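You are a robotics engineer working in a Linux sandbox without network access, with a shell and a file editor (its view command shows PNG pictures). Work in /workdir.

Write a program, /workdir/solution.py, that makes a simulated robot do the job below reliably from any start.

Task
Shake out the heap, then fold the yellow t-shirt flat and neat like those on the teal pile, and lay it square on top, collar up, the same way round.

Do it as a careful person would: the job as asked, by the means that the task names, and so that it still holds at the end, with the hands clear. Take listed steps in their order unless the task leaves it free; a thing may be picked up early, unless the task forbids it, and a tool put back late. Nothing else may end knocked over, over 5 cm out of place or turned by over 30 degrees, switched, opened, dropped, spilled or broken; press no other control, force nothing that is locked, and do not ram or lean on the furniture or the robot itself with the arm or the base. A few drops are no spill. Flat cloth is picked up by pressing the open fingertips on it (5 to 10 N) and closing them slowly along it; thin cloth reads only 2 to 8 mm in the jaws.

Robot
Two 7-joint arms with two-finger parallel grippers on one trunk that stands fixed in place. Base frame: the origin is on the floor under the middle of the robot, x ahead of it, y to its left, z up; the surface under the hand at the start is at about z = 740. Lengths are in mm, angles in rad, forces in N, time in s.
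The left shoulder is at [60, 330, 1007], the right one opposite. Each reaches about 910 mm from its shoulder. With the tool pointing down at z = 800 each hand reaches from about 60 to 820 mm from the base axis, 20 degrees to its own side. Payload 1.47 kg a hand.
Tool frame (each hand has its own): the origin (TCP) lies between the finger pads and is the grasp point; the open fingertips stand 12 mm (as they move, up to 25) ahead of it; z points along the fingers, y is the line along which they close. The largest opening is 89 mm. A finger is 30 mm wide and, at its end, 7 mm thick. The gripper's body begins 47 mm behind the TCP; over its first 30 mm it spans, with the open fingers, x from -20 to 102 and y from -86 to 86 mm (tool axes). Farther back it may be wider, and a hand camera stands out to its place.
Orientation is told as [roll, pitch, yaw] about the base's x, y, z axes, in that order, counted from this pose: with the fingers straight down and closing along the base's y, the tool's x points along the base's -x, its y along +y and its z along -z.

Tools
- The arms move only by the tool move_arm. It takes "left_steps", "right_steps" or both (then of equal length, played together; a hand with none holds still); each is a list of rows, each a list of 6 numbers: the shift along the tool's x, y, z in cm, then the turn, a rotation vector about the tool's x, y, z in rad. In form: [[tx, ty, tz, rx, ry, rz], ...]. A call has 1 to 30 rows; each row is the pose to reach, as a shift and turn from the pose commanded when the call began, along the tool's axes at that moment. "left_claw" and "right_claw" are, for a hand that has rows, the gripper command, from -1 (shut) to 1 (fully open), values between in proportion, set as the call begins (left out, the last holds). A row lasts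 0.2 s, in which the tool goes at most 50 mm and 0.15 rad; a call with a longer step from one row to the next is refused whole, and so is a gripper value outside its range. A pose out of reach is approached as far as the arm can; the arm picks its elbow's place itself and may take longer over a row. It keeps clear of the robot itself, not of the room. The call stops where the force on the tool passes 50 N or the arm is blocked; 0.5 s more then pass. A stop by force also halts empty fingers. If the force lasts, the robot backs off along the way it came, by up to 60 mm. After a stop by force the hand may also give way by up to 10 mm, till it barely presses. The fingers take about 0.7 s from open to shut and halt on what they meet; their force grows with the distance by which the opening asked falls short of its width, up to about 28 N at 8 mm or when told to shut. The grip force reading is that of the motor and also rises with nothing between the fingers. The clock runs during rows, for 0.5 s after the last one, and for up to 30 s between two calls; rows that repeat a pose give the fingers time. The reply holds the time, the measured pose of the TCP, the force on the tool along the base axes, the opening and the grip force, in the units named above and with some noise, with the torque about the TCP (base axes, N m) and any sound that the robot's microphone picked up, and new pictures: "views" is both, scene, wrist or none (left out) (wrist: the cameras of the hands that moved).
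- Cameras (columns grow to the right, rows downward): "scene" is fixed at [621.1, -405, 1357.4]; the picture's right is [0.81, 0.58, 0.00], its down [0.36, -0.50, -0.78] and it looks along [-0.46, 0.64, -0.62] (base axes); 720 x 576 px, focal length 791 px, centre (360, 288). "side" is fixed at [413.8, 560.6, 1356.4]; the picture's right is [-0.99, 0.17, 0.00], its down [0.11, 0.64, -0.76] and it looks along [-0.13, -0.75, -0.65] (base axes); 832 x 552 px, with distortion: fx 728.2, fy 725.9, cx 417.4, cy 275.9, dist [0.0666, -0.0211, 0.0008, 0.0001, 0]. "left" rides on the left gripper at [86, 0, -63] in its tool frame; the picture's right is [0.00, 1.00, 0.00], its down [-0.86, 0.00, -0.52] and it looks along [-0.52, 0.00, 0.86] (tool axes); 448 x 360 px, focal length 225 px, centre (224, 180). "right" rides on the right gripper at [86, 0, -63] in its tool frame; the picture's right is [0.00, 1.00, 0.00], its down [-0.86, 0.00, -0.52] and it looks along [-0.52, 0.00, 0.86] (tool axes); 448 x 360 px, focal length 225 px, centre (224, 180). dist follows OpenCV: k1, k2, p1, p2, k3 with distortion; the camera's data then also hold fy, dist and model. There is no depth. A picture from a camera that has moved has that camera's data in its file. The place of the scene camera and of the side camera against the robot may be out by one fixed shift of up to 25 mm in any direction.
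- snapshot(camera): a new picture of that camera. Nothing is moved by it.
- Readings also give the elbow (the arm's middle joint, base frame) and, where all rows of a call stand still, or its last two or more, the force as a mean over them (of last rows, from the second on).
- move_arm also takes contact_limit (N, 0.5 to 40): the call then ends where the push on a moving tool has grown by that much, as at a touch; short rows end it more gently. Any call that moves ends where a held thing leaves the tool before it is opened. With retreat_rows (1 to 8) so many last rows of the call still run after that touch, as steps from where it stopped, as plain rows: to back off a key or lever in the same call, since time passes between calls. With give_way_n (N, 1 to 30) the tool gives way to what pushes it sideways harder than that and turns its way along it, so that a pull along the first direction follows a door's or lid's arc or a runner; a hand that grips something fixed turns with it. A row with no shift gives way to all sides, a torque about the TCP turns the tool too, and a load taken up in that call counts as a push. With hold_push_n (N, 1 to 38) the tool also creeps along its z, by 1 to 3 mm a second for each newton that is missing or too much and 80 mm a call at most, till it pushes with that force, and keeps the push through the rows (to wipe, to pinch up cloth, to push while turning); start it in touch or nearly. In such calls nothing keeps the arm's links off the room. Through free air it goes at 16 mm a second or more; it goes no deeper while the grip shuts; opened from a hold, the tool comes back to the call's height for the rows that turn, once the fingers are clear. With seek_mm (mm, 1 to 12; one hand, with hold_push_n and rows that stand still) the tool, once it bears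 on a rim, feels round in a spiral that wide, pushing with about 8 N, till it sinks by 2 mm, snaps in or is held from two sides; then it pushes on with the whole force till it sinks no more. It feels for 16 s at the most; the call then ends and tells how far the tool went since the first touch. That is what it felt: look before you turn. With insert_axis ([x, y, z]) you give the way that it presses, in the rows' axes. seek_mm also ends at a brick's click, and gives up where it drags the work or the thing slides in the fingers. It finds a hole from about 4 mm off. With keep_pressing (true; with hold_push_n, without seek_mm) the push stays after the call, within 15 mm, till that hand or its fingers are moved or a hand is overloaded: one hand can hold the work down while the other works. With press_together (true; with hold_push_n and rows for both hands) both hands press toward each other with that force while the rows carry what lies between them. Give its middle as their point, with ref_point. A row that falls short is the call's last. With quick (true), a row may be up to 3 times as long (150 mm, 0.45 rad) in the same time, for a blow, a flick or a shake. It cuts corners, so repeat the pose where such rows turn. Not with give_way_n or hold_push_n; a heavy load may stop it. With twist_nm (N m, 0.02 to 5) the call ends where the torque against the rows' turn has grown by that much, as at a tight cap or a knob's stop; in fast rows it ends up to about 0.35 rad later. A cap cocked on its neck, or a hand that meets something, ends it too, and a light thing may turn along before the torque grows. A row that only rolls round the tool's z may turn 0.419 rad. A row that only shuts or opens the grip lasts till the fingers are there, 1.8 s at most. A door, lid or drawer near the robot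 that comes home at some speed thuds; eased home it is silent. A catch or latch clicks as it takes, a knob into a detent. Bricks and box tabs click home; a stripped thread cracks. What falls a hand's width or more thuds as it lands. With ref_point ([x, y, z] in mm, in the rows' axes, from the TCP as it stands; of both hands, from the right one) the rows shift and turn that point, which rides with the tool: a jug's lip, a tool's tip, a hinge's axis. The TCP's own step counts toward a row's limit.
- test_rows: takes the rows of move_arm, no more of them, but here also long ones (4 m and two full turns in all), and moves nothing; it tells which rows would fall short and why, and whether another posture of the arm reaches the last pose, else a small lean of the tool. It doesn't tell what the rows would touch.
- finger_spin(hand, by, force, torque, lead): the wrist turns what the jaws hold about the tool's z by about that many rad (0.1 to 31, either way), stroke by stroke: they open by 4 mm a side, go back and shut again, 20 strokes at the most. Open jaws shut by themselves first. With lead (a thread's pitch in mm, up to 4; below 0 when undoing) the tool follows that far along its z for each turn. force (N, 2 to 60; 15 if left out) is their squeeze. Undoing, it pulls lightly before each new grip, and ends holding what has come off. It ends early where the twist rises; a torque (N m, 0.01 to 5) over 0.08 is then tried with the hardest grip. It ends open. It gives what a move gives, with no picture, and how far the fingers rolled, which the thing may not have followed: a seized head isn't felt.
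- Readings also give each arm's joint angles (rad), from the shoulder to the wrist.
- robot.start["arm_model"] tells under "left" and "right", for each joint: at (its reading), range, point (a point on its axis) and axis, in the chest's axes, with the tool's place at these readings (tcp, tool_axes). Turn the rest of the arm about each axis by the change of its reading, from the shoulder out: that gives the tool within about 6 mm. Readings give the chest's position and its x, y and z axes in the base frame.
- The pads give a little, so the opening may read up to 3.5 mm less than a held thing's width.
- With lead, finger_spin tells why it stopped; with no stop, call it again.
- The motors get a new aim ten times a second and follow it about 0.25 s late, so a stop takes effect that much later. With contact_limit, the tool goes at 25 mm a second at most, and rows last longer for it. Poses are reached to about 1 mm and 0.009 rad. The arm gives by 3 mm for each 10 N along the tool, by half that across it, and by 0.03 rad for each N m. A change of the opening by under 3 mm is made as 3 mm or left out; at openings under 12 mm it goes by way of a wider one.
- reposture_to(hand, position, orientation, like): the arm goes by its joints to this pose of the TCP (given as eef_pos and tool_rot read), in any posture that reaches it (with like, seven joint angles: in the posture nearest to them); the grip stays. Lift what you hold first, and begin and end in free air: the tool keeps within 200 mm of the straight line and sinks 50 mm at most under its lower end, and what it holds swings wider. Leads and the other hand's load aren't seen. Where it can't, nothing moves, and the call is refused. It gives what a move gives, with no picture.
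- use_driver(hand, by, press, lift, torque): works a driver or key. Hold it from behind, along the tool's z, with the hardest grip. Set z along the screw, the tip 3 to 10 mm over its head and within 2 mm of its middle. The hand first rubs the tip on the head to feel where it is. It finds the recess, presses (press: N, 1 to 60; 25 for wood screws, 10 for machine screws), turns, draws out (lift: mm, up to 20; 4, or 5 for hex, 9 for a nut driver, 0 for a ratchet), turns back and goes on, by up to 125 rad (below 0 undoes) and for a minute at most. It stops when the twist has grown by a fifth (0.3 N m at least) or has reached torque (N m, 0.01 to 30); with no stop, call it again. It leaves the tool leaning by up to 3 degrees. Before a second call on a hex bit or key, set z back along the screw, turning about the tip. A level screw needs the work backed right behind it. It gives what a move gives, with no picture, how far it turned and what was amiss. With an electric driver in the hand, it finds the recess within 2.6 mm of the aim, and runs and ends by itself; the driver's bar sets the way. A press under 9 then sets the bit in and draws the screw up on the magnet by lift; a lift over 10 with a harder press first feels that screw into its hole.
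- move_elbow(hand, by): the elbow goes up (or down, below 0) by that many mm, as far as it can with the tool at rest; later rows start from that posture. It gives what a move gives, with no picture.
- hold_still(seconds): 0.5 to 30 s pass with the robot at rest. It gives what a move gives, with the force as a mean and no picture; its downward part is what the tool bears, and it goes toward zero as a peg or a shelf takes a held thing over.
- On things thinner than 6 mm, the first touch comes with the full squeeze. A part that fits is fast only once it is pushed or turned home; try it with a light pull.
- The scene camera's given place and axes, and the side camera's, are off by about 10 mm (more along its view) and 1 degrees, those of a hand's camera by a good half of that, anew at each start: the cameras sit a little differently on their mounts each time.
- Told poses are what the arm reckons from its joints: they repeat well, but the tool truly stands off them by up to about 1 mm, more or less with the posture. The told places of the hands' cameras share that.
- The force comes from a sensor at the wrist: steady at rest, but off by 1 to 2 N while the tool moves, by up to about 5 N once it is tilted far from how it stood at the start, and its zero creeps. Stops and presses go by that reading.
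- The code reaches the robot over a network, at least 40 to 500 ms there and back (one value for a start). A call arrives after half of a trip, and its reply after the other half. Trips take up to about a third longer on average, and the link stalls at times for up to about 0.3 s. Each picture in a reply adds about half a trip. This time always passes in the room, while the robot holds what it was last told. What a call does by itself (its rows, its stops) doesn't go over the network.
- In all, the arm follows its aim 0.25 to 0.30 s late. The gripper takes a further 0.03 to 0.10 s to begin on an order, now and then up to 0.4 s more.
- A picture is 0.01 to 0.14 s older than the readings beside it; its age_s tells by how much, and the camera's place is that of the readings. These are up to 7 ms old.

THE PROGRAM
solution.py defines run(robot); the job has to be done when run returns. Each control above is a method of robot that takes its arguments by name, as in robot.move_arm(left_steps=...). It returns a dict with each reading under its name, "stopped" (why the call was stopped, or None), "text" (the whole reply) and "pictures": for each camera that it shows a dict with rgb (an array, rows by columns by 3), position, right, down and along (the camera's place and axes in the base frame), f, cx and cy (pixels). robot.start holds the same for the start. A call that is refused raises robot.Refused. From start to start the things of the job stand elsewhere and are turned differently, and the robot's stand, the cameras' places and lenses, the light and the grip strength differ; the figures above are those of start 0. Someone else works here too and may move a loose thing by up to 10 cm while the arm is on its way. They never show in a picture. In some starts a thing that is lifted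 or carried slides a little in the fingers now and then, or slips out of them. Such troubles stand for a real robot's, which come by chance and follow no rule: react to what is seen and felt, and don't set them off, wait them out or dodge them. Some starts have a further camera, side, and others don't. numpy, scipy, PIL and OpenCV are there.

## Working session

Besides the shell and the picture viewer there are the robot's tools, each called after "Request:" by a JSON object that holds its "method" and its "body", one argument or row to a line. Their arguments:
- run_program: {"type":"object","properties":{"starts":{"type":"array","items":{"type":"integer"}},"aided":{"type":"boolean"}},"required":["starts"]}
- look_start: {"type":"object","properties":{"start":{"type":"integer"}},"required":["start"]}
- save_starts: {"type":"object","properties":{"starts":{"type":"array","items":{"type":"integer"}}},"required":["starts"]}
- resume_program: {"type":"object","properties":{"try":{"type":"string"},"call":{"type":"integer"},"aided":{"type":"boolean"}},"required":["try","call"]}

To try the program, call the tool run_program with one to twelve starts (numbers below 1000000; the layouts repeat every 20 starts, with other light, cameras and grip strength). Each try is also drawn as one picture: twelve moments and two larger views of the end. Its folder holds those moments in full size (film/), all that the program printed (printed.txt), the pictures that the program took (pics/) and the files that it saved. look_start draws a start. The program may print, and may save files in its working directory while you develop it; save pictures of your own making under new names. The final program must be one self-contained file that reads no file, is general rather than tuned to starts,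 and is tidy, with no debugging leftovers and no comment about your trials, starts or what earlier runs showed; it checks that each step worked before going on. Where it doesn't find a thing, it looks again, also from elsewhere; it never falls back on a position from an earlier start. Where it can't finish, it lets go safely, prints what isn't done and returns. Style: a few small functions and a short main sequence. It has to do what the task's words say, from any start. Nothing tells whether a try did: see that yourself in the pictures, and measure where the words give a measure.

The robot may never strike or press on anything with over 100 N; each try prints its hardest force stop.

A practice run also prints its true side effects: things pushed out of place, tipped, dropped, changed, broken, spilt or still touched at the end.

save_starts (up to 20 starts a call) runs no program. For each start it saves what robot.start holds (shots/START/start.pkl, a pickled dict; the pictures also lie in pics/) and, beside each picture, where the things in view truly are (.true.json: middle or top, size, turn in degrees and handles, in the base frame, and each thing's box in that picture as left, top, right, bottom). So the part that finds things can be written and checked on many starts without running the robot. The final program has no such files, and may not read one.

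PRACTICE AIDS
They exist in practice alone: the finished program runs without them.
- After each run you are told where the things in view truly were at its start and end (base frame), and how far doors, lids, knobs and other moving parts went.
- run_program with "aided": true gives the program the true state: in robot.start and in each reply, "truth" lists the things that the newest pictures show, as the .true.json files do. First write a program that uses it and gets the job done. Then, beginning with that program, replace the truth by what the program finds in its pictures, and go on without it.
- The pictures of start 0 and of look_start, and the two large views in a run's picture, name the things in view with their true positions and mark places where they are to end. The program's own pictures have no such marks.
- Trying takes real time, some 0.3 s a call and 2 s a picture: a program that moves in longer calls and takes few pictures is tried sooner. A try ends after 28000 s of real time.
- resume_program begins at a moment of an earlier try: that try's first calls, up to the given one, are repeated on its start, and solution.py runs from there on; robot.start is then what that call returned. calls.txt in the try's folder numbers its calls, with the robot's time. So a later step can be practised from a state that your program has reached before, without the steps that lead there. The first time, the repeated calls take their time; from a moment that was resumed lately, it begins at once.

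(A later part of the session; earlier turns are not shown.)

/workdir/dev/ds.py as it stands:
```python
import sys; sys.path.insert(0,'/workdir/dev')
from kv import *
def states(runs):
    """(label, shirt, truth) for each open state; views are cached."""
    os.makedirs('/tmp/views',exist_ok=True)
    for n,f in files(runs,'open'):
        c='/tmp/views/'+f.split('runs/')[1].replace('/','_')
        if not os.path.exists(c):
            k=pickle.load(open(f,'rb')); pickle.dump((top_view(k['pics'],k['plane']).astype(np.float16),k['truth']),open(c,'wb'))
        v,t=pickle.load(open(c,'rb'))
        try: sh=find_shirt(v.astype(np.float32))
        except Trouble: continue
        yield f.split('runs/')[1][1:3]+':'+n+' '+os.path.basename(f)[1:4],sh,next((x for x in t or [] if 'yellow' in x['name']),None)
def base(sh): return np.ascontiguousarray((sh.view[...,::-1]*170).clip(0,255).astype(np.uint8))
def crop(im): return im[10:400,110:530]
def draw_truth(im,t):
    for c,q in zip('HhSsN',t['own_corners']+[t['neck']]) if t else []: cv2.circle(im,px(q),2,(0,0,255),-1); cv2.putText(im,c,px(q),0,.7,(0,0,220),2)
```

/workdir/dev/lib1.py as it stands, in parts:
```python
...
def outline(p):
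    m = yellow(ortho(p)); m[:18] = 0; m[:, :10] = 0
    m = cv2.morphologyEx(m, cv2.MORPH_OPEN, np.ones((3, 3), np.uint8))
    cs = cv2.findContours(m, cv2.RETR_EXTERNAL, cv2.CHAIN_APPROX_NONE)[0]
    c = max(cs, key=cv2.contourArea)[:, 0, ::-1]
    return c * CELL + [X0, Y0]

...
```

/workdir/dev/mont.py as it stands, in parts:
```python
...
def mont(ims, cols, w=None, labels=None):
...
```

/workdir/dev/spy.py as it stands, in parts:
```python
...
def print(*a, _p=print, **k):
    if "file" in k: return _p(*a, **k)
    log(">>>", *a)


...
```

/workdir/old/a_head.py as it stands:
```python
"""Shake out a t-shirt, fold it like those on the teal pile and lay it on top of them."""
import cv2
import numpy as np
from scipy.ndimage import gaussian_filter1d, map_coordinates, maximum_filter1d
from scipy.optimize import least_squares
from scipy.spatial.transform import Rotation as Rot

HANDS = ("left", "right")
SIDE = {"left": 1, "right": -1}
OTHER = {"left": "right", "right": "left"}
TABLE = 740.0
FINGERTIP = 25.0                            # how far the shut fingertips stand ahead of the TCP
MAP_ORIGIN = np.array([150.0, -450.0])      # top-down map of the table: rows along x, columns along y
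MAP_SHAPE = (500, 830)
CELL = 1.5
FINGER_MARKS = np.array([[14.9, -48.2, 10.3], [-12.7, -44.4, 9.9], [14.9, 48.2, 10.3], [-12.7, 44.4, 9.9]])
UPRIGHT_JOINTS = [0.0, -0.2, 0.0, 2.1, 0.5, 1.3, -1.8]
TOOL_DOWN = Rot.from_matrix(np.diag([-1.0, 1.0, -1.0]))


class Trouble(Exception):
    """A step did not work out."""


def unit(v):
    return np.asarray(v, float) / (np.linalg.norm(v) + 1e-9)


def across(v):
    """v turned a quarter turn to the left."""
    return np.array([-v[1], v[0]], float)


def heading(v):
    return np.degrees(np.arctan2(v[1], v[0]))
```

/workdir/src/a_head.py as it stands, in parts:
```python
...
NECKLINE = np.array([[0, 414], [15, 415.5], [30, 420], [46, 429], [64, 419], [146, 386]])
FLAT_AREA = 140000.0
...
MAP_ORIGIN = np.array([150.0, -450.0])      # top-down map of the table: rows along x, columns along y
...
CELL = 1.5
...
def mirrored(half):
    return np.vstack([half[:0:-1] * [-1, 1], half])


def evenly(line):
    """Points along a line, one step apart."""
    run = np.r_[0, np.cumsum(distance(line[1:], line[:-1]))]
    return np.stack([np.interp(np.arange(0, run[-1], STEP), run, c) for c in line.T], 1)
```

```bash
cd /workdir/dev; cat > t_s3.py <<'EOF'
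from ds import *
ims=[];labs=[]
def err(shirt,half=66,stretches=(0.91,1.09),sm=2):
    def directions(line):
        return gaussian_filter1d(np.diff(line, axis=0), sm, axis=0, mode="wrap") @ [1, 1j]
    count, errors = len(shirt.outline), []
    runs = directions(shirt.outline)[(np.arange(count)[:, None] + np.arange(-half, half)) % (count - 1)]
    for stretch in stretches:
        pattern = directions(evenly(mirrored(NECKLINE) * [stretch, -1]))
        turns = runs / pattern[len(pattern) // 2 - half:][:2*half]
        errors.append(np.angle(turns / turns.mean(1, keepdims=True), deg=True).std(1))
    e=np.min(errors,0); return e.min(),shirt.outline[e.argmin()]
for lab,sh,t in states(sys.argv[1]):
    if sh.area>.9*FLAT_AREA and t['neck'][0]<330 and abs(t['neck'][1]-25)<80:
        im=cv2.resize(base(sh),None,fx=2,fy=2,interpolation=cv2.INTER_CUBIC); e,p=err(sh)
        for q in sh.outline: cv2.circle(im,tuple(((q-MAP_ORIGIN)/CELL*2+.5)[::-1].round().astype(int).tolist()),0,(255,0,0),-1)
        cv2.circle(im,tuple(((p-MAP_ORIGIN)/CELL*2)[::-1].astype(int).tolist()),3,(0,0,255),-1)
        if e>7.5: ims.append(im[60:230,400:860]); labs.append(lab+' e%.1f'%e)
cv2.imwrite('/workdir/view/a.jpg',mont(ims,4,460,labs)); print(len(ims))
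EOF
python3 t_s3.py 015,014
```

```text
25
```

View /workdir/view/a.jpg

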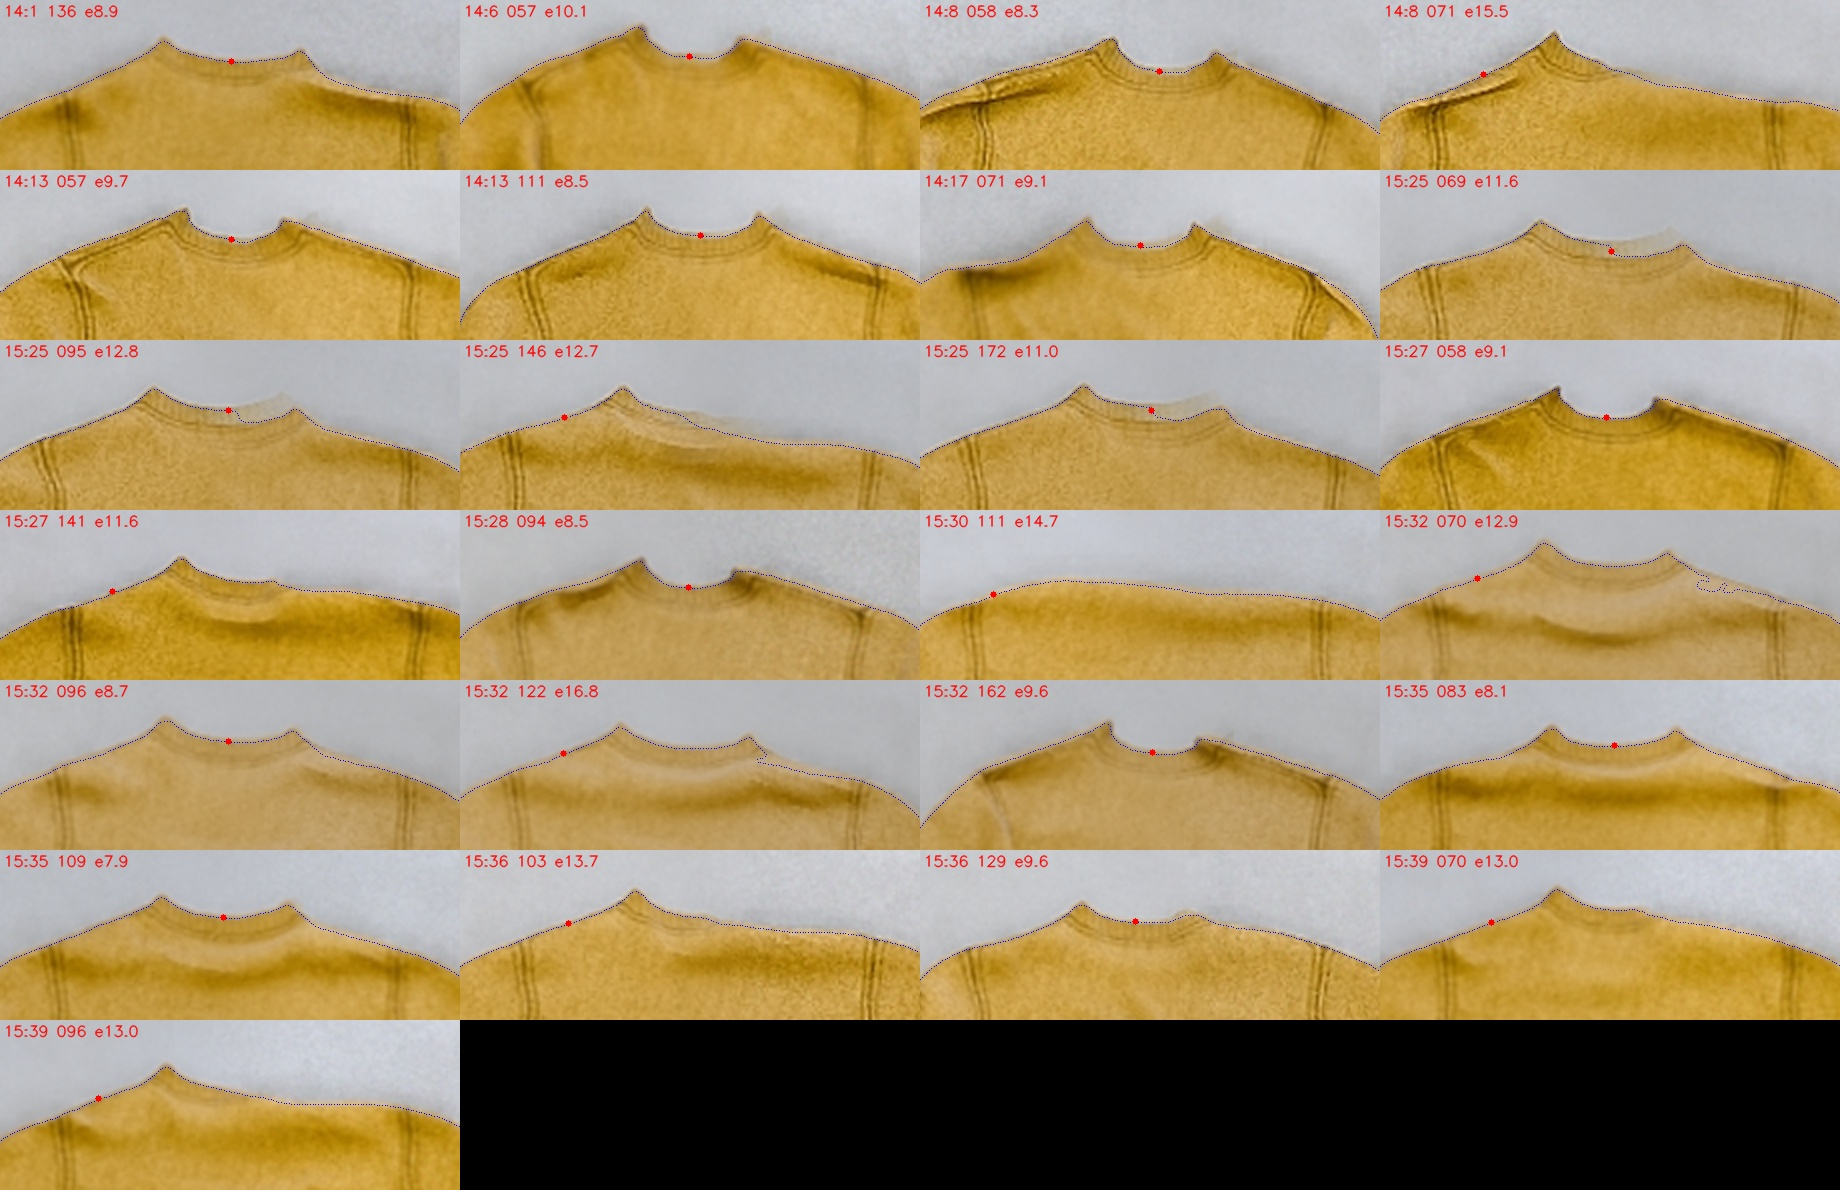

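```bash
cd /workdir; cat src/a_head.py src/b_see.py
```

```text
"""Shake out a t-shirt, fold it like those on the teal pile and lay it on top of them."""
import contextlib
import itertools

import cv2
import numpy as np
from scipy.ndimage import gaussian_filter1d, map_coordinates, maximum_filter1d
from scipy.optimize import least_squares
from scipy.spatial.transform import Rotation as Rot

HANDS = ("left", "right")
SIDE = {"left": 1, "right": -1}
OTHER = {"left": "right", "right": "left"}

# Lengths are in mm, heights count from the table's top.
TABLE = 740.0
TABLE_EDGE = 182.0
WORK = np.array([450.0, 25.0])              # middle of the free table that both hands reach
AHEAD, LEFT = np.array([1.0, 0.0]), np.array([0.0, 1.0])

# Halves of the flat shirt's outline: across from its middle line, and up from its hem.
HEMLINE = np.array([[0, 0], [154, 0], [154, 200]])
NECKLINE = np.array([[0, 414], [15, 415.5], [30, 420], [46, 429], [64, 419], [146, 386]])
FLAT_AREA = 140000.0
FOLDED = np.array([182.0, 226.0])           # width and length of a folded shirt
PILE_TOP = 42.0

MAP_ORIGIN = np.array([150.0, -450.0])      # top-down map of the table: rows along x, columns along y
MAP_SHAPE = (500, 830)
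CELL = 1.5
STEP = 2.0                                  # between the points of an outline

FINGERTIP = 25.0                            # how far the shut fingertips stand ahead of the TCP
FINGER_MARKS = np.array([[14.9, -48.2, 10.3], [-12.7, -44.4, 9.9], [14.9, 48.2, 10.3], [-12.7, 44.4, 9.9]])
FINGER_ROW = 208                            # the open fingers hide the sides of a hand picture below this row
UPRIGHT_JOINTS = [0.0, -0.2, 0.0, 2.1, 0.5, 1.3, -1.8]
TOOL_DOWN = Rot.from_matrix(np.diag([-1.0, 1.0, -1.0]))
TIME_LIMIT = 1500.0


class Trouble(Exception):
    """A step did not work out."""


def unit(v):
    return np.asarray(v, float) / (np.linalg.norm(v) + 1e-9)


def across(v):
    """v turned a quarter turn to the left."""
    return np.array([-v[1], v[0]], float)


def heading(v):
    return np.degrees(np.arctan2(v[1], v[0]))


def distance(a, b):
    return np.linalg.norm(np.subtract(a, b), axis=-1)


def mirrored(half):
    return np.vstack([half[:0:-1] * [-1, 1], half])


def evenly(line):
    """Points along a line, one step apart."""
    run = np.r_[0, np.cumsum(distance(line[1:], line[:-1]))]
    return np.stack([np.interp(np.arange(0, run[-1], STEP), run, c) for c in line.T], 1)


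# ---------------------------------------------------------------- seeing

def project(pic, points):
    d = np.asarray(points, float) - pic["position"]
    depth = np.maximum(d @ pic["along"], 1e-3)
    return np.stack([pic["cx"] + pic["f"] * (d @ pic["right"]) / depth,
                     pic["cy"] + pic["f"] * (d @ pic["down"]) / depth], -1)


def corrected(pic, error):
    """The picture with its camera shifted and turned by the error of its mount."""
    axes = np.array([pic["right"], pic["down"], pic["along"]])
    right, down, along = Rot.from_rotvec(error[3:]).as_matrix().T @ axes
    return dict(pic, position=pic["position"] + error[:3] @ axes, right=right, down=down, along=along)


def finger_marks(rgb):
    """Pixels of the two front corners of each open fingertip."""
    zoom, marks = 4, []
    value = cv2.GaussianBlur(rgb.max(2).astype(np.float32), (0, 0), 0.6)
    value = cv2.resize(value, None, fx=zoom, fy=zoom, interpolation=cv2.INTER_CUBIC)
    rows, cols = value.shape
    for mirror in (1, -1):
        half = value[rows // 2:, ::mirror][:, :cols // 2]
        dark, light = np.percentile(half, (5, 65))
        mask = (half < 0.6 * dark + 0.4 * light).astype(np.uint8)
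        v, u = np.nonzero(largest(cv2.morphologyEx(mask, cv2.MORPH_OPEN, np.ones((25, 25), np.uint8))))
        for a, b in ((u[v < v.min() + 6 * zoom].mean(), v.min()), (u.max(), v[u > u.max() - zoom].mean())):
            marks.append([a + 0.5 if mirror > 0 else cols - a - 0.5, b + 0.5 + rows // 2])
    return np.array(marks) / zoom


def mount_error(pic, tool_pos, tool_rot):
    """How far a hand camera sits off its told place, judged from where it sees its own fingers."""
    seen, marks = finger_marks(pic["rgb"]), tool_pos + tool_rot.apply(FINGER_MARKS)
    noise, spread = np.array([[0.5, 0.4], [0.4, 1.2]] * 2), np.array([5, 5, 8, 0.008, 0.008, 0.008])

    def misfit(error):
        return np.r_[((project(corrected(pic, error), marks) - seen) / noise).ravel(), error / spread]
    return least_squares(misfit, np.zeros(6), x_scale=spread, loss="soft_l1").x


def largest(mask):
    count, labels, stats, _ = cv2.connectedComponentsWithStats(mask.astype(np.uint8))
    return labels == 1 + np.argmax(stats[1:, cv2.CC_STAT_AREA]) if count > 1 else np.zeros(mask.shape, bool)


def top_view(pics, height):
    """Map of the plane at this height over the table from hand pictures, with the table's colour scaled to 1."""
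    cells = np.indices(MAP_SHAPE).transpose(1, 2, 0) * CELL + MAP_ORIGIN
    points = np.dstack([cells, np.full(MAP_SHAPE, TABLE + height)])
    total, weights = np.zeros((*MAP_SHAPE, 3), np.float32), np.zeros(MAP_SHAPE, np.float32)
    for pic in pics:
        u, v = project(pic, points).astype(np.float32).transpose(2, 0, 1)
        rows, cols = pic["rgb"].shape[:2]
        image = cv2.remap(pic["rgb"].astype(np.float32), u, v, cv2.INTER_CUBIC).clip(1, 255)
        inside = (u > 1) & (u < cols - 2) & (v > 1) & (v < rows - 2)
        fingers = (v > FINGER_ROW) & (np.abs(u - pic["cx"]) > 65)
        valid = inside & ~fingers
        grey = image[valid & (image.min(2) > 0.7 * image.max(2)) & (image.min(2) > 45)]
        if len(grey):
            weight = valid * (300 / distance(points, pic["position"])) ** 24
            total += image / np.median(grey, 0) * weight[..., None]
            weights += weight
    view = np.ones_like(total)
    np.divide(total, weights[..., None], out=view, where=(weights > 0)[..., None] & (cells[..., :1] > TABLE_EDGE))
    return view


class Shape:
    """A region of the top view: its mask, its cells and its outline (base x, y; anticlockwise)."""

    def __init__(self, view, mask):
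        mask = largest(cv2.morphologyEx(mask.astype(np.uint8), cv2.MORPH_OPEN, np.ones((3, 3), np.uint8)))
        if mask.sum() * CELL ** 2 < 5000:
            raise Trouble("not in view")
        ring = cv2.findContours(mask.astype(np.uint8), cv2.RETR_EXTERNAL, cv2.CHAIN_APPROX_NONE)[0][0]
        self.view = view
        self.mask = cv2.fillPoly(np.zeros(MAP_SHAPE, np.uint8), [ring], 1) > 0
        self.cells = np.argwhere(self.mask) * CELL + MAP_ORIGIN
        self.area, self.middle = len(self.cells) * CELL ** 2, self.cells.mean(0)
        ring = gaussian_filter1d(ring[:, 0, ::-1] * CELL + MAP_ORIGIN, 1.5, axis=0, mode="wrap")
        self.outline = evenly(ring[::1 if cv2.contourArea(ring.astype(np.float32), True) > 0 else -1])

    def inward(self, point, radius=40):
        return unit(self.cells[distance(self.cells, point) < radius].mean(0) - point)

    def extreme(self, direction):
        return self.outline[np.argmax(self.outline @ unit(direction))]

    def corners(self, arm=15):
        """Indices of the outline's outward corners."""
        ahead, behind = (np.roll(self.outline, k, 0) - self.outline for k in (-arm, arm))
        turn = np.angle((ahead @ [1, 1j]) / -(behind @ [1, 1j]), deg=True)
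        return np.nonzero((turn > 35) & (turn == maximum_filter1d(turn, arm, mode="wrap")))[0]

    def stitching(self):
        """For each outline point: does a thin dark line run beside the edge there, as along a hem?"""
        tangent = gaussian_filter1d(self.outline, 5, axis=0, order=1, mode="wrap")
        normal = tangent[:, ::-1] * [-1, 1] / (np.linalg.norm(tangent, axis=1, keepdims=True) + 1e-9)
        points = self.outline[:, None] + normal[:, None] * np.arange(6, 26)[:, None]
        light = map_coordinates(self.view[..., :2].sum(2), np.moveaxis((points - MAP_ORIGIN) / CELL, -1, 0), order=1, mode="nearest")
        light = gaussian_filter1d(np.log(light), 4, axis=0, mode="wrap")
        dip = np.minimum(light[:, :-8], light[:, 8:]) - light[:, 4:-4]
        return dip.max(1) > 0.02


class Frame:
    """Flat axes on a garment: across it from its middle line, and along it toward its collar."""

    def __init__(self, x, y, angle):
        self.origin, self.angle = np.array([x, y]), angle
        self.up = np.array([np.cos(angle), np.sin(angle)])
        self.side = across(self.up)

    def place(self, points):
        return self.origin + np.asarray(points, float) @ [self.side, self.up]

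    def local(self, points):
        return (points - self.origin) @ np.array([self.side, self.up]).T


def find_shirt(view):
    red, green, blue = view.transpose(2, 0, 1)
    return Shape(view, (blue < 0.77 * green) & (green > 0.1))


def find_pile(view):
    red, green, blue = view.transpose(2, 0, 1)
    return Shape(view, (red < 0.62 * green) & (blue > 0.7 * green) & (green > 0.08))


def shows_print(shirt):
    """Is the green print on the chest in view?"""
    red, green, blue = shirt.view[shirt.mask].T
    return np.sum(red / green < 0.75 * np.median(red / green)) * CELL ** 2 > 400


def find_hem(shirt):
    """The two corners with the longest straight stitched edge between them; the shirt lies to its left."""
    stitched, corners, count = shirt.stitching(), shirt.corners(), len(shirt.outline)
    best, best_score = None, 130
    for i, j in itertools.permutations(corners, 2):
        path = np.arange(i, i + (j - i) % count + 1) % count
        a, b = shirt.outline[i], shirt.outline[j]
        straight = np.abs((shirt.outline[path] - a) @ across(unit(b - a))).max() < 35
        score = distance(a, b) - STEP * np.sum(~stitched[path])
        if straight and 230 < distance(a, b) < 345 and score > best_score:
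            best, best_score = (a, b), score
    return best if shirt.area > 0.5 * FLAT_AREA else None


def find_collar(shirt):
    """A spot on each shoulder and the neck between them, if they lie open along the outline."""
    def directions(line):
        return gaussian_filter1d(np.diff(line, axis=0), 2, axis=0, mode="wrap") @ [1, 1j]

    count, errors = len(shirt.outline), []
    runs = directions(shirt.outline)[(np.arange(count)[:, None] + np.arange(-66, 66)) % (count - 1)]
    for stretch in (0.91, 1.09):
        pattern = directions(evenly(mirrored(NECKLINE) * [stretch, -1]))
        turns = runs / pattern[len(pattern) // 2 - 66:][:132]
        errors.append(np.angle(turns / turns.mean(1, keepdims=True), deg=True).std(1))
    errors = np.min(errors, 0)
    a, neck, b = shirt.outline[(np.argmin(errors) + np.array([-75, 0, 75])) % count]
    if errors.min() > 12 or distance(a, b) < 235 or shirt.area < 0.35 * FLAT_AREA:
        return None
    return a + 11 * shirt.inward(a), neck, b + 11 * shirt.inward(b)


def flat_frame(shirt, hem, neck):
    """The shirt's frame, if it lies smooth with both sleeves out."""
    up = unit(neck - np.mean(hem, 0))
    frame = Frame(*(neck - NECKLINE[0, 1] * up), np.radians(heading(up)))
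    points = frame.local(shirt.outline)
    pattern = np.vstack([evenly(mirrored(half)) for half in (HEMLINE, NECKLINE)])
    gap = distance(pattern[:, None], points).min(1).max()
    return frame if gap < 28 and min(points[:, 0].max(), -points[:, 0].min()) > 183 else None


def fit_box(shape, frame):
    """The frame in the middle of the rectangle that best matches the outline, turned about like the given one,
    the rectangle's size, and how far the shape sticks out at its sides."""
    def misfit(guess):
        return (np.abs(Frame(*guess[:3]).local(shape.outline)) - guess[3:] / 2).max(1)
    first = [*shape.middle, frame.angle, *np.sqrt(12) * frame.local(shape.cells).std(0)]
    fit = least_squares(misfit, first, x_scale=[1, 1, 0.01, 1, 1], loss="cauchy", f_scale=5)
    box = Frame(*fit.x[:3])
    return box, fit.x[3:], np.abs(box.local(shape.outline)[:, 0]).max() - fit.x[3] / 2
```

```bash
cd /workdir; cat src/c_move.py src/d_job.py
```

```text
# ---------------------------------------------------------------- moving
# A pose is [x, y, height, yaw, lean_x, lean_y]: the place of the shut fingertips, and in degrees the hand's
# turn and the lean of its fingers from straight down. A stage gives a pose for one hand or for both.

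def pose(xy, height, yaw=0, lean=(0, 0)):
    return np.array([*xy, height, yaw, *lean], float)


def shifted(stage, xy=(0, 0), up=0):
    return {hand: p + pose(xy, up) for hand, p in stage.items()}


def tilt(lean):
    return Rot.from_rotvec([lean[1], -lean[0], 0], degrees=True)


def rotation(p):
    return tilt(p[4:]) * Rot.from_euler("z", p[3], degrees=True) * TOOL_DOWN


def tcp(p):
    return p[:3] + [0, 0, TABLE] - rotation(p).apply([0, 0, FINGERTIP])


def yaw_for(hand, closing, near=165):
    """The yaw, nearest to this hand's mirror image of near, at which the jaws close along this direction."""
    middle = SIDE[hand] * near
    return middle + (heading(closing) - middle) % 180 - 90


def stand_by(hand):
    return {hand: pose((360, SIDE[hand] * 430), 280, SIDE[hand] * 90)}


class Arms:
    def __init__(self, robot):
        self.robot, self.reading = robot, robot.start
        self.shoulder = {h: np.add(robot.start["chest position"], robot.start["arm_model"][h]["point"][0]) for h in HANDS}
        self.mount = {h: mount_error(robot.start["pictures"][h], tcp(p), rotation(p)) for h, p in self.at().items()}

    def at(self, hands=HANDS):
        """The stage at which these hands stand."""
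        stage = {}
        for hand in hands:
            turn = Rot.from_euler("xyz", self.reading[hand + "_tool_rot"])
            back = turn.apply([0, 0, 1])
            lean = -unit(back[:2]) * np.degrees(np.arccos(np.clip(back[2], -1, 1)))
            yaw = SIDE[hand] * (tilt(lean).inv() * turn).as_rotvec(degrees=True)[2]
            x, y, z = self.reading[hand + "_eef_pos"] - FINGERTIP * back
            stage[hand] = pose((x, y), z - TABLE, SIDE[hand] * ((yaw + 20) % 360 - 20), lean)
        return stage

    def holds(self, hand):
        return 0.8 < self.reading[hand + "_grip_width"] < 25

    def reach(self, hand, xy):
        return distance(xy, self.shoulder[hand][:2])

    def share(self, a, b):
        """Which hand takes which of two points, so that the arms neither reach far nor cross much."""
        def effort(pair):
            return max(map(self.reach, HANDS, pair)) + 0.5 * max(0, (pair[1] - pair[0]) @ LEFT)
        return dict(zip(HANDS, min((a, b), (b, a), key=effort)))

    def in_reach(self, hand, p):
        """The pose, leaning as far as it must to keep the wrist neither too far from the shoulder nor too near."""
        p, outward = p.copy(), unit(p[:2] - self.shoulder[hand][:2])
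        for _ in range(45):
            axis = rotation(p).apply([0, 0, 1])
            wrist = tcp(p) - 247 * axis - self.shoulder[hand]
            span = np.hypot(wrist @ axis, np.linalg.norm(np.cross(wrist, axis)) - 76)
            if 185 < span < 618:
                break
            p[4:] += 2 * unit(outward * (75 if span > 400 else -75) - p[4:])
        return p

    def play(self, stages, opening=None, **options):
        """One row for each stage."""
        for first in range(0, len(stages), 30):
            for hand, here in self.at(stages[0]).items():
                back, path = rotation(here).inv(), [stage[hand] for stage in stages[first:first + 30]]
                options[hand + "_steps"] = [np.r_[back.apply(tcp(p) - tcp(here)) / 10, (back * rotation(p)).as_rotvec()].tolist() for p in path]
                if opening is not None:
                    options[hand + "_claw"] = opening / 44.5 - 1
            try:
                self.reading = self.robot.move_arm(**options)
            except self.robot.Refused as refusal:
                raise Trouble("a move was refused: %s" % refusal)
            if self.reading["stopped"]:
                break
        if "contact_limit" not in options and "hold_push_n" not in options:
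            if any(distance(p[:3], stages[-1][h][:3]) > 25 for h, p in self.at(stages[0]).items()):
                raise Trouble("a move ended early: %s" % (self.reading["stopped"] or "out of reach"))

    def go(self, *stages, step=45, **options):
        """Move through the stages in straight lines."""
        path = [self.at(stages[0])]
        for stage in stages:
            legs = {h: (path[-1][h], self.in_reach(h, p)) for h, p in stage.items()}
            rows = 1 + int(max(max(distance(a[:3], b[:3]) / step, (abs(b[3] - a[3]) + distance(a[4:], b[4:])) / 8) for a, b in legs.values()))
            path += [{h: a + (b - a) * (k + 1) / rows for h, (a, b) in legs.items()} for k in range(rows)]
        self.play(path[1:], **options)

    def check_hold(self, hands):
        if not all(map(self.holds, hands)):
            raise Trouble("the cloth is not in the fingers")

    def picture(self, hand):
        return corrected(self.robot.snapshot(camera=hand)["pictures"][hand], self.mount[hand])

    def elbow_up(self, hand):
        """Bring an arm whose elbow has wandered aside back to its upright posture, far from the joints' ends."""
        if abs(self.reading[hand + "_joint angles"][2]) > 0.4:
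            with contextlib.suppress(self.robot.Refused):
                self.reading = self.robot.reposture_to(hand=hand, position=list(self.reading[hand + "_eef_pos"]),
                                                       orientation=list(self.reading[hand + "_tool_rot"]), like=UPRIGHT_JOINTS)


def look(arms, places, plane, height=400):
    """Top view from the cameras of the hands, held over these places; a hand without a place stands by."""
    stage = stand_by("left") | stand_by("right")
    for hand, xy in places.items():
        stage[hand] = pose(xy + SIDE[hand] * 28 * LEFT, height - 119, SIDE[hand] * 90, -SIDE[hand] * 31 * LEFT)
    arms.go(stage, opening=89)
    for hand in HANDS:
        arms.elbow_up(hand)
    return top_view([arms.picture(hand) for hand in places], plane)


def pair_over(middle, apart):
    return {h: middle + SIDE[h] * apart / 2 * LEFT for h in HANDS}


def pinch(arms, stage, opening=30):
    """Press the open fingertips on the cloth at these poses and close them along it."""
    arms.go(shifted(stage, up=70), shifted(stage, up=9), opening=opening)
    close_on_cloth(arms, stage)


def close_on_cloth(arms, hands):
    arms.play([shifted(arms.at(hands), up=-6)] * 4, hold_push_n=7)
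    arms.play([arms.at(hands)] * 3, opening=0, hold_push_n=7)
    arms.check_hold(hands)


def release(arms, hands, onward, opening=34):
    """Open the fingers and brush on over the pinched edge, so that it lies down flat."""
    arms.play([arms.at(hands)] * 2, opening=opening)
    arms.go(shifted(arms.at(hands), 30 * onward), shifted(arms.at(hands), 40 * onward, 70), step=20)


def draw_out(arms, hand):
    """Lift what one hand holds, shake it and draw it out across the table. Returns the way it trails."""
    here, way = arms.at()[hand], SIDE[hand] * LEFT
    top = {hand: arms.in_reach(hand, pose(WORK - 130 * way, 540, here[3]))}
    arms.go({hand: pose(here[:2], max(here[2], 350), here[3])}, top)
    arms.play([shifted(top, up=-100), top] * 2 + [top], quick=True)
    arms.go({hand: pose(WORK - 100 * way, 400, here[3])}, {hand: pose(WORK + 250 * way, 20, here[3])})
    release(arms, [hand], way)
    return -way


def let_go(arms):
    """Lay down whatever is still held up, and lift the hands clear."""
    carrier = next((h for h, p in arms.at().items() if arms.holds(h) and p[2] > 120), None)
    for hand in sorted(HANDS, key=lambda h: h == carrier):
        with contextlib.suppress(Trouble):
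            if hand == carrier:
                draw_out(arms, hand)
        with contextlib.suppress(Trouble):
            arms.play([arms.at([hand])] * 3, opening=60)
            arms.go(shifted(arms.at([hand]), up=80), stand_by(hand))




# ---------------------------------------------------------------- shaking out

def locate_shirt(arms):
    for offset in ((0, 0), (0, 280), (150, 0)):
        with contextlib.suppress(Trouble):
            return find_shirt(look(arms, pair_over(WORK + offset, 570), 3, 440))
    raise Trouble("the shirt is not in view")


def pull_out(arms, point, closing):
    """Take the shirt by one point, however high it lies there, and draw it out."""
    hand = min(HANDS, key=lambda h: arms.reach(h, point))
    yaw = yaw_for(hand, closing)
    arms.go({hand: pose(point, 130, yaw)} | stand_by(OTHER[hand]), opening=44)
    arms.go({hand: pose(point, 0, yaw)}, contact_limit=3)
    close_on_cloth(arms, [hand])
    return draw_out(arms, hand)


def spread(arms, spots, hang, sideways=False, slack=120):
    """Hang the shirt between the hands by two spots, shake it and lay it down, drawing it toward the robot or
    sideways. Returns the way it trails."""
    first, span = unit(spots["left"] - spots["right"]), distance(*spots.values())
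    line = (AHEAD if first[0] > 0 else -AHEAD) if sideways else LEFT
    trail = across(line) if sideways else AHEAD
    turn = (heading(line) - heading(first) + 180) % 360 - 180
    yaws = {h: yaw_for(h, across(first), 160 - SIDE[h] * turn / 2) for h in HANDS}
    pinch(arms, {h: pose(spots[h], 0, yaws[h]) for h in HANDS})

    def abreast(middle, height, span):
        return {h: arms.in_reach(h, pose(middle + SIDE[h] * line * span / 2, height, yaws[h] + turn)) for h in HANDS}
    top = hang + 35
    arms.go(shifted(arms.at(), up=120), abreast(WORK, top, span - 25))
    arms.go(abreast(WORK, top, min(span + slack, 580)), step=8, contact_limit=2.5)
    span = distance(*[p[:2] for p in arms.at().values()]) - 6
    rest = abreast(WORK, top, span)
    arms.play([rest, abreast(WORK + 90 * trail, top + 20, span)] * 2 + [rest] * 2, quick=True)
    arms.check_hold(HANDS)
    end = WORK - trail * (215 if sideways else 160)
    way = ((hang + 30, hang + 20), (hang - 65, hang - 65), (65, 50), (0, 5))
    arms.go(*[abreast(end + trail * back, height, span) for back, height in way])
    release(arms, HANDS, -trail)
    return trail


def spread_by_shoulders(arms, shirt, a, b):
    """Lay the shirt on its face, collar toward the robot; or only half way there if the arms would have to cross."""
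    left, right = (b, a) if shows_print(shirt) else (a, b)
    if unit(left - right) @ LEFT > -0.35:
        return spread(arms, {"left": left, "right": right}, 385)
    return spread(arms, arms.share(a, b), 385, sideways=True)


def spread_by_hem(arms, a, b):
    along = unit(b - a)
    return spread(arms, arms.share(a + 18 * along + 8 * across(along), b - 18 * along + 8 * across(along)), 420, sideways=True)


def loosen(arms, shirt, trail, with_one_hand):
    """Take the shirt by the corner that trailed last, and by the end farthest from that if there is room."""
    if distance(shirt.middle, WORK) > 220:
        return pull_out(arms, shirt.cells[np.argmin(distance(shirt.cells, shirt.middle))], AHEAD)
    tip = shirt.extreme(trail)
    a, b = (p + 16 * shirt.inward(p) for p in (tip, shirt.outline[np.argmax(distance(shirt.outline, tip))]))
    if with_one_hand or distance(a, b) < 250 or shirt.area < 0.23 * FLAT_AREA:
        return pull_out(arms, a, shirt.inward(tip))
    return spread(arms, arms.share(a, b), 400, slack=300)


def shake_out(arms):
    """Spread the shirt until it lies flat on its face, collar toward the robot. Returns it and its frame."""
    trail, aimed, blind = AHEAD, 0, 0
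    while arms.reading["time_s"] < TIME_LIMIT:
        shirt = locate_shirt(arms)
        collar, hem = find_collar(shirt), find_hem(shirt)
        frame = collar and hem and flat_frame(shirt, hem, collar[1])
        if frame and frame.up @ AHEAD < -0.9 and not shows_print(shirt):
            return shirt, frame
        if (collar or hem) and aimed < 6:
            aimed, blind = aimed + 1, 0
            trail = spread_by_shoulders(arms, shirt, collar[0], collar[2]) if collar else spread_by_hem(arms, *hem)
        else:
            aimed, blind = 0, blind + 1
            trail = loosen(arms, shirt, trail, with_one_hand=blind % 5 == 0)
    raise Trouble("the shirt does not lie flat")


# ---------------------------------------------------------------- folding

def fold_over(arms, grips, ends):
    """Pinch at one stage, carry the cloth over in an arc and lay it down at the other."""
    pinch(arms, grips)
    ways = {h: ends[h] - grips[h] for h in HANDS}
    arc = ((0.1, 0.18), (0.45, 0.42), (0.8, 0.25), (1, 0))
    arms.go(*[{h: grips[h] + part * way + pose((0, 0), rise * np.linalg.norm(way[:2])) for h, way in ways.items()} for part, rise in arc], step=30)
    arms.check_hold(HANDS)
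    release(arms, HANDS, unit(sum(unit(way[:2]) for way in ways.values())))


def fold_side(arms, shirt, frame, side, sleeve_height):
    """Fold one side of the body in by its hem's corner and its sleeve. Returns the shirt as it then lies."""
    points = frame.local(shirt.outline) * [side, 1]
    corner = points[np.argmax(points @ [1, -1])] + [-8, 18]
    tip = shirt.outline[np.argmax(np.where(points[:, 1] > 250, points @ [1, 0.2], 0))]
    cuff = frame.local(tip + 12 * shirt.inward(tip, 30)) * [side, 1]
    # A drooping sleeve straightens as it is pulled, so its way is measured from the neck.
    cuff_end = pose(frame.place((side * (FOLDED[0] + 38 - distance(cuff, NECKLINE[0])), cuff[1] + 12)), sleeve_height)
    corner_end = pose(frame.place((side * (FOLDED[0] - corner[0]), corner[1])), 14)
    grips, ends = {}, {}
    for hand, spot in arms.share(*frame.place(np.array([corner, cuff]) * [side, 1])).items():
        yaw = yaw_for(hand, frame.side)
        grips[hand] = pose(spot, 0, yaw)
        ends[hand] = (cuff_end if frame.local(spot)[1] > 200 else corner_end) + pose((0, 0), 0, yaw)
    fold_over(arms, grips, ends)
    shirt = find_shirt(look(arms, pair_over(frame.place((0, 200)), 400), 6))
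    if abs((side * frame.local(shirt.outline)[:, 0]).max() - FOLDED[0] / 2) > 24:
        raise Trouble("a side did not stay folded")
    return shirt


def fold_hem_up(arms, strip, frame):
    """Fold the hem up toward the collar. Returns the frame in the middle of the pack, and its size."""
    points = frame.local(strip.outline)
    chest = points[np.abs(points[:, 1] - 330) < 40, 0]
    middle, crease = (chest.min() + chest.max()) / 2, points[:, 1].max() - FOLDED[1]
    _, size, sticks_out = fit_box(strip, frame)
    if abs(size[0] - FOLDED[0]) > 18 or sticks_out > 14 or abs(middle) > 14 or size[1] < 390:
        raise Trouble("the sides are not folded evenly")
    corners = np.array([points[np.argmax(points @ [s, -1])] + [-15 * s, 6] for s in (1, -1)])
    grips, ends = {}, {}
    for hand, spot in arms.share(*frame.place(corners)).items():
        out, up = frame.local(spot)
        grips[hand] = pose(spot, 5, yaw_for(hand, frame.up, 270))
        ends[hand] = pose(frame.place((out + middle - corners[:, 0].mean(), 2 * crease - up - 36)), 28, grips[hand][3])
    fold_over(arms, grips, ends)
    pack = find_shirt(look(arms, pair_over(frame.place((0, 310)), 300), 12))
    box, size, sticks_out = fit_box(pack, frame)
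    length = box.local(pack.outline)[:, 1].max() + size[1] / 2
    if np.abs([size[0], length] - FOLDED).max() > 18 or sticks_out > 14:
        raise Trouble("the halves do not lie on each other")
    return Frame(*box.place((0, (length - size[1]) / 2)), box.angle), np.array([size[0], length])


def fold(arms, shirt, frame):
    for side, sleeve_height in ((1, 20), (-1, 30)):
        shirt = fold_side(arms, shirt, frame, side, sleeve_height)
    return fold_hem_up(arms, shirt, frame)


# ---------------------------------------------------------------- stacking

def look_at_pile(arms, middle, plane):
    return look(arms, {"left": middle + 60 * LEFT}, plane)


def locate_pile(arms):
    """The frame in the middle of the pile, seen from straight above."""
    for offset in ((-30, 490), (100, 350), (-100, 350), (50, 600)):
        with contextlib.suppress(Trouble):
            pile = find_pile(look_at_pile(arms, WORK + offset, PILE_TOP - 8))
            pile = find_pile(look_at_pile(arms, pile.middle, PILE_TOP - 8))
            return fit_box(pile, Frame(0, 0, 0))[0]
    raise Trouble("the pile is not in view")


def stack(arms, pack, size, pile):
    """Hang the pack by the corners of its fold, which turns its front up as it is laid down. A swing puts the
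    collar on the far end of the pile, which the right hand cannot reach."""
    width, length = size
    hang = length - 17

    def abreast(middle, height, line):
        return {h: pose(middle + SIDE[h] * line * (width / 2 - 18), height, heading(line) + SIDE[h] * 180, 45 * line * (h == "right")) for h in HANDS}

    def over_pile(along, height):
        return abreast(pile.place((0, along)), PILE_TOP + height, pile.side)
    edge = pack.place((0, 12 - length / 2))
    pinch(arms, abreast(edge, 12, -pack.side), opening=44)
    arms.go(*[abreast(edge + along * pack.up, height, -pack.side) for along, height in ((30, 60), (110, hang - 28), (110, hang + 70))], step=30)
    far = next(along for along in range(60, -400, -2) if arms.reach("right", over_pile(along, 0)["right"][:2]) < 888)
    arms.go(over_pile(far - 40, hang + 28), over_pile(far, hang + 25), step=30)
    arms.check_hold(HANDS)
    swing = ((-90, 0), (-180, 0), (-90, 0), (0, 0), (-20, -65), (-60, -125))
    arms.play([shifted(arms.at(), along * pile.up, up) for along, up in swing], quick=True)
    arms.go(over_pile(60 - length / 2, 40), over_pile(19 - length / 2, 12), step=20)
    arms.check_hold(HANDS)
    release(arms, HANDS, -pile.up, opening=44)


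def check_stack(arms, pile):
    pack = find_shirt(look_at_pile(arms, pile.origin, PILE_TOP + 12))
    points = pile.local(pack.outline)
    edges = np.abs([points.max(0), -points.min(0)] - FOLDED / 2).max()
    if edges > 22 or fit_box(pack, pile)[2] > 14 or not shows_print(pack):
        raise Trouble("the shirt does not lie square on the pile")


def run(robot):
    arms = Arms(robot)
    while arms.reading["time_s"] < TIME_LIMIT:
        try:
            pack, size = fold(arms, *shake_out(arms))
            pile = locate_pile(arms)
            stack(arms, pack, size, pile)
            check_stack(arms, pile)
            print("The shirt lies folded on the pile.")
            return
        except Trouble as trouble:
            print("Starting over:", trouble)
            let_go(arms)
    print("Not done: the shirt does not lie neatly folded on the pile.")
```

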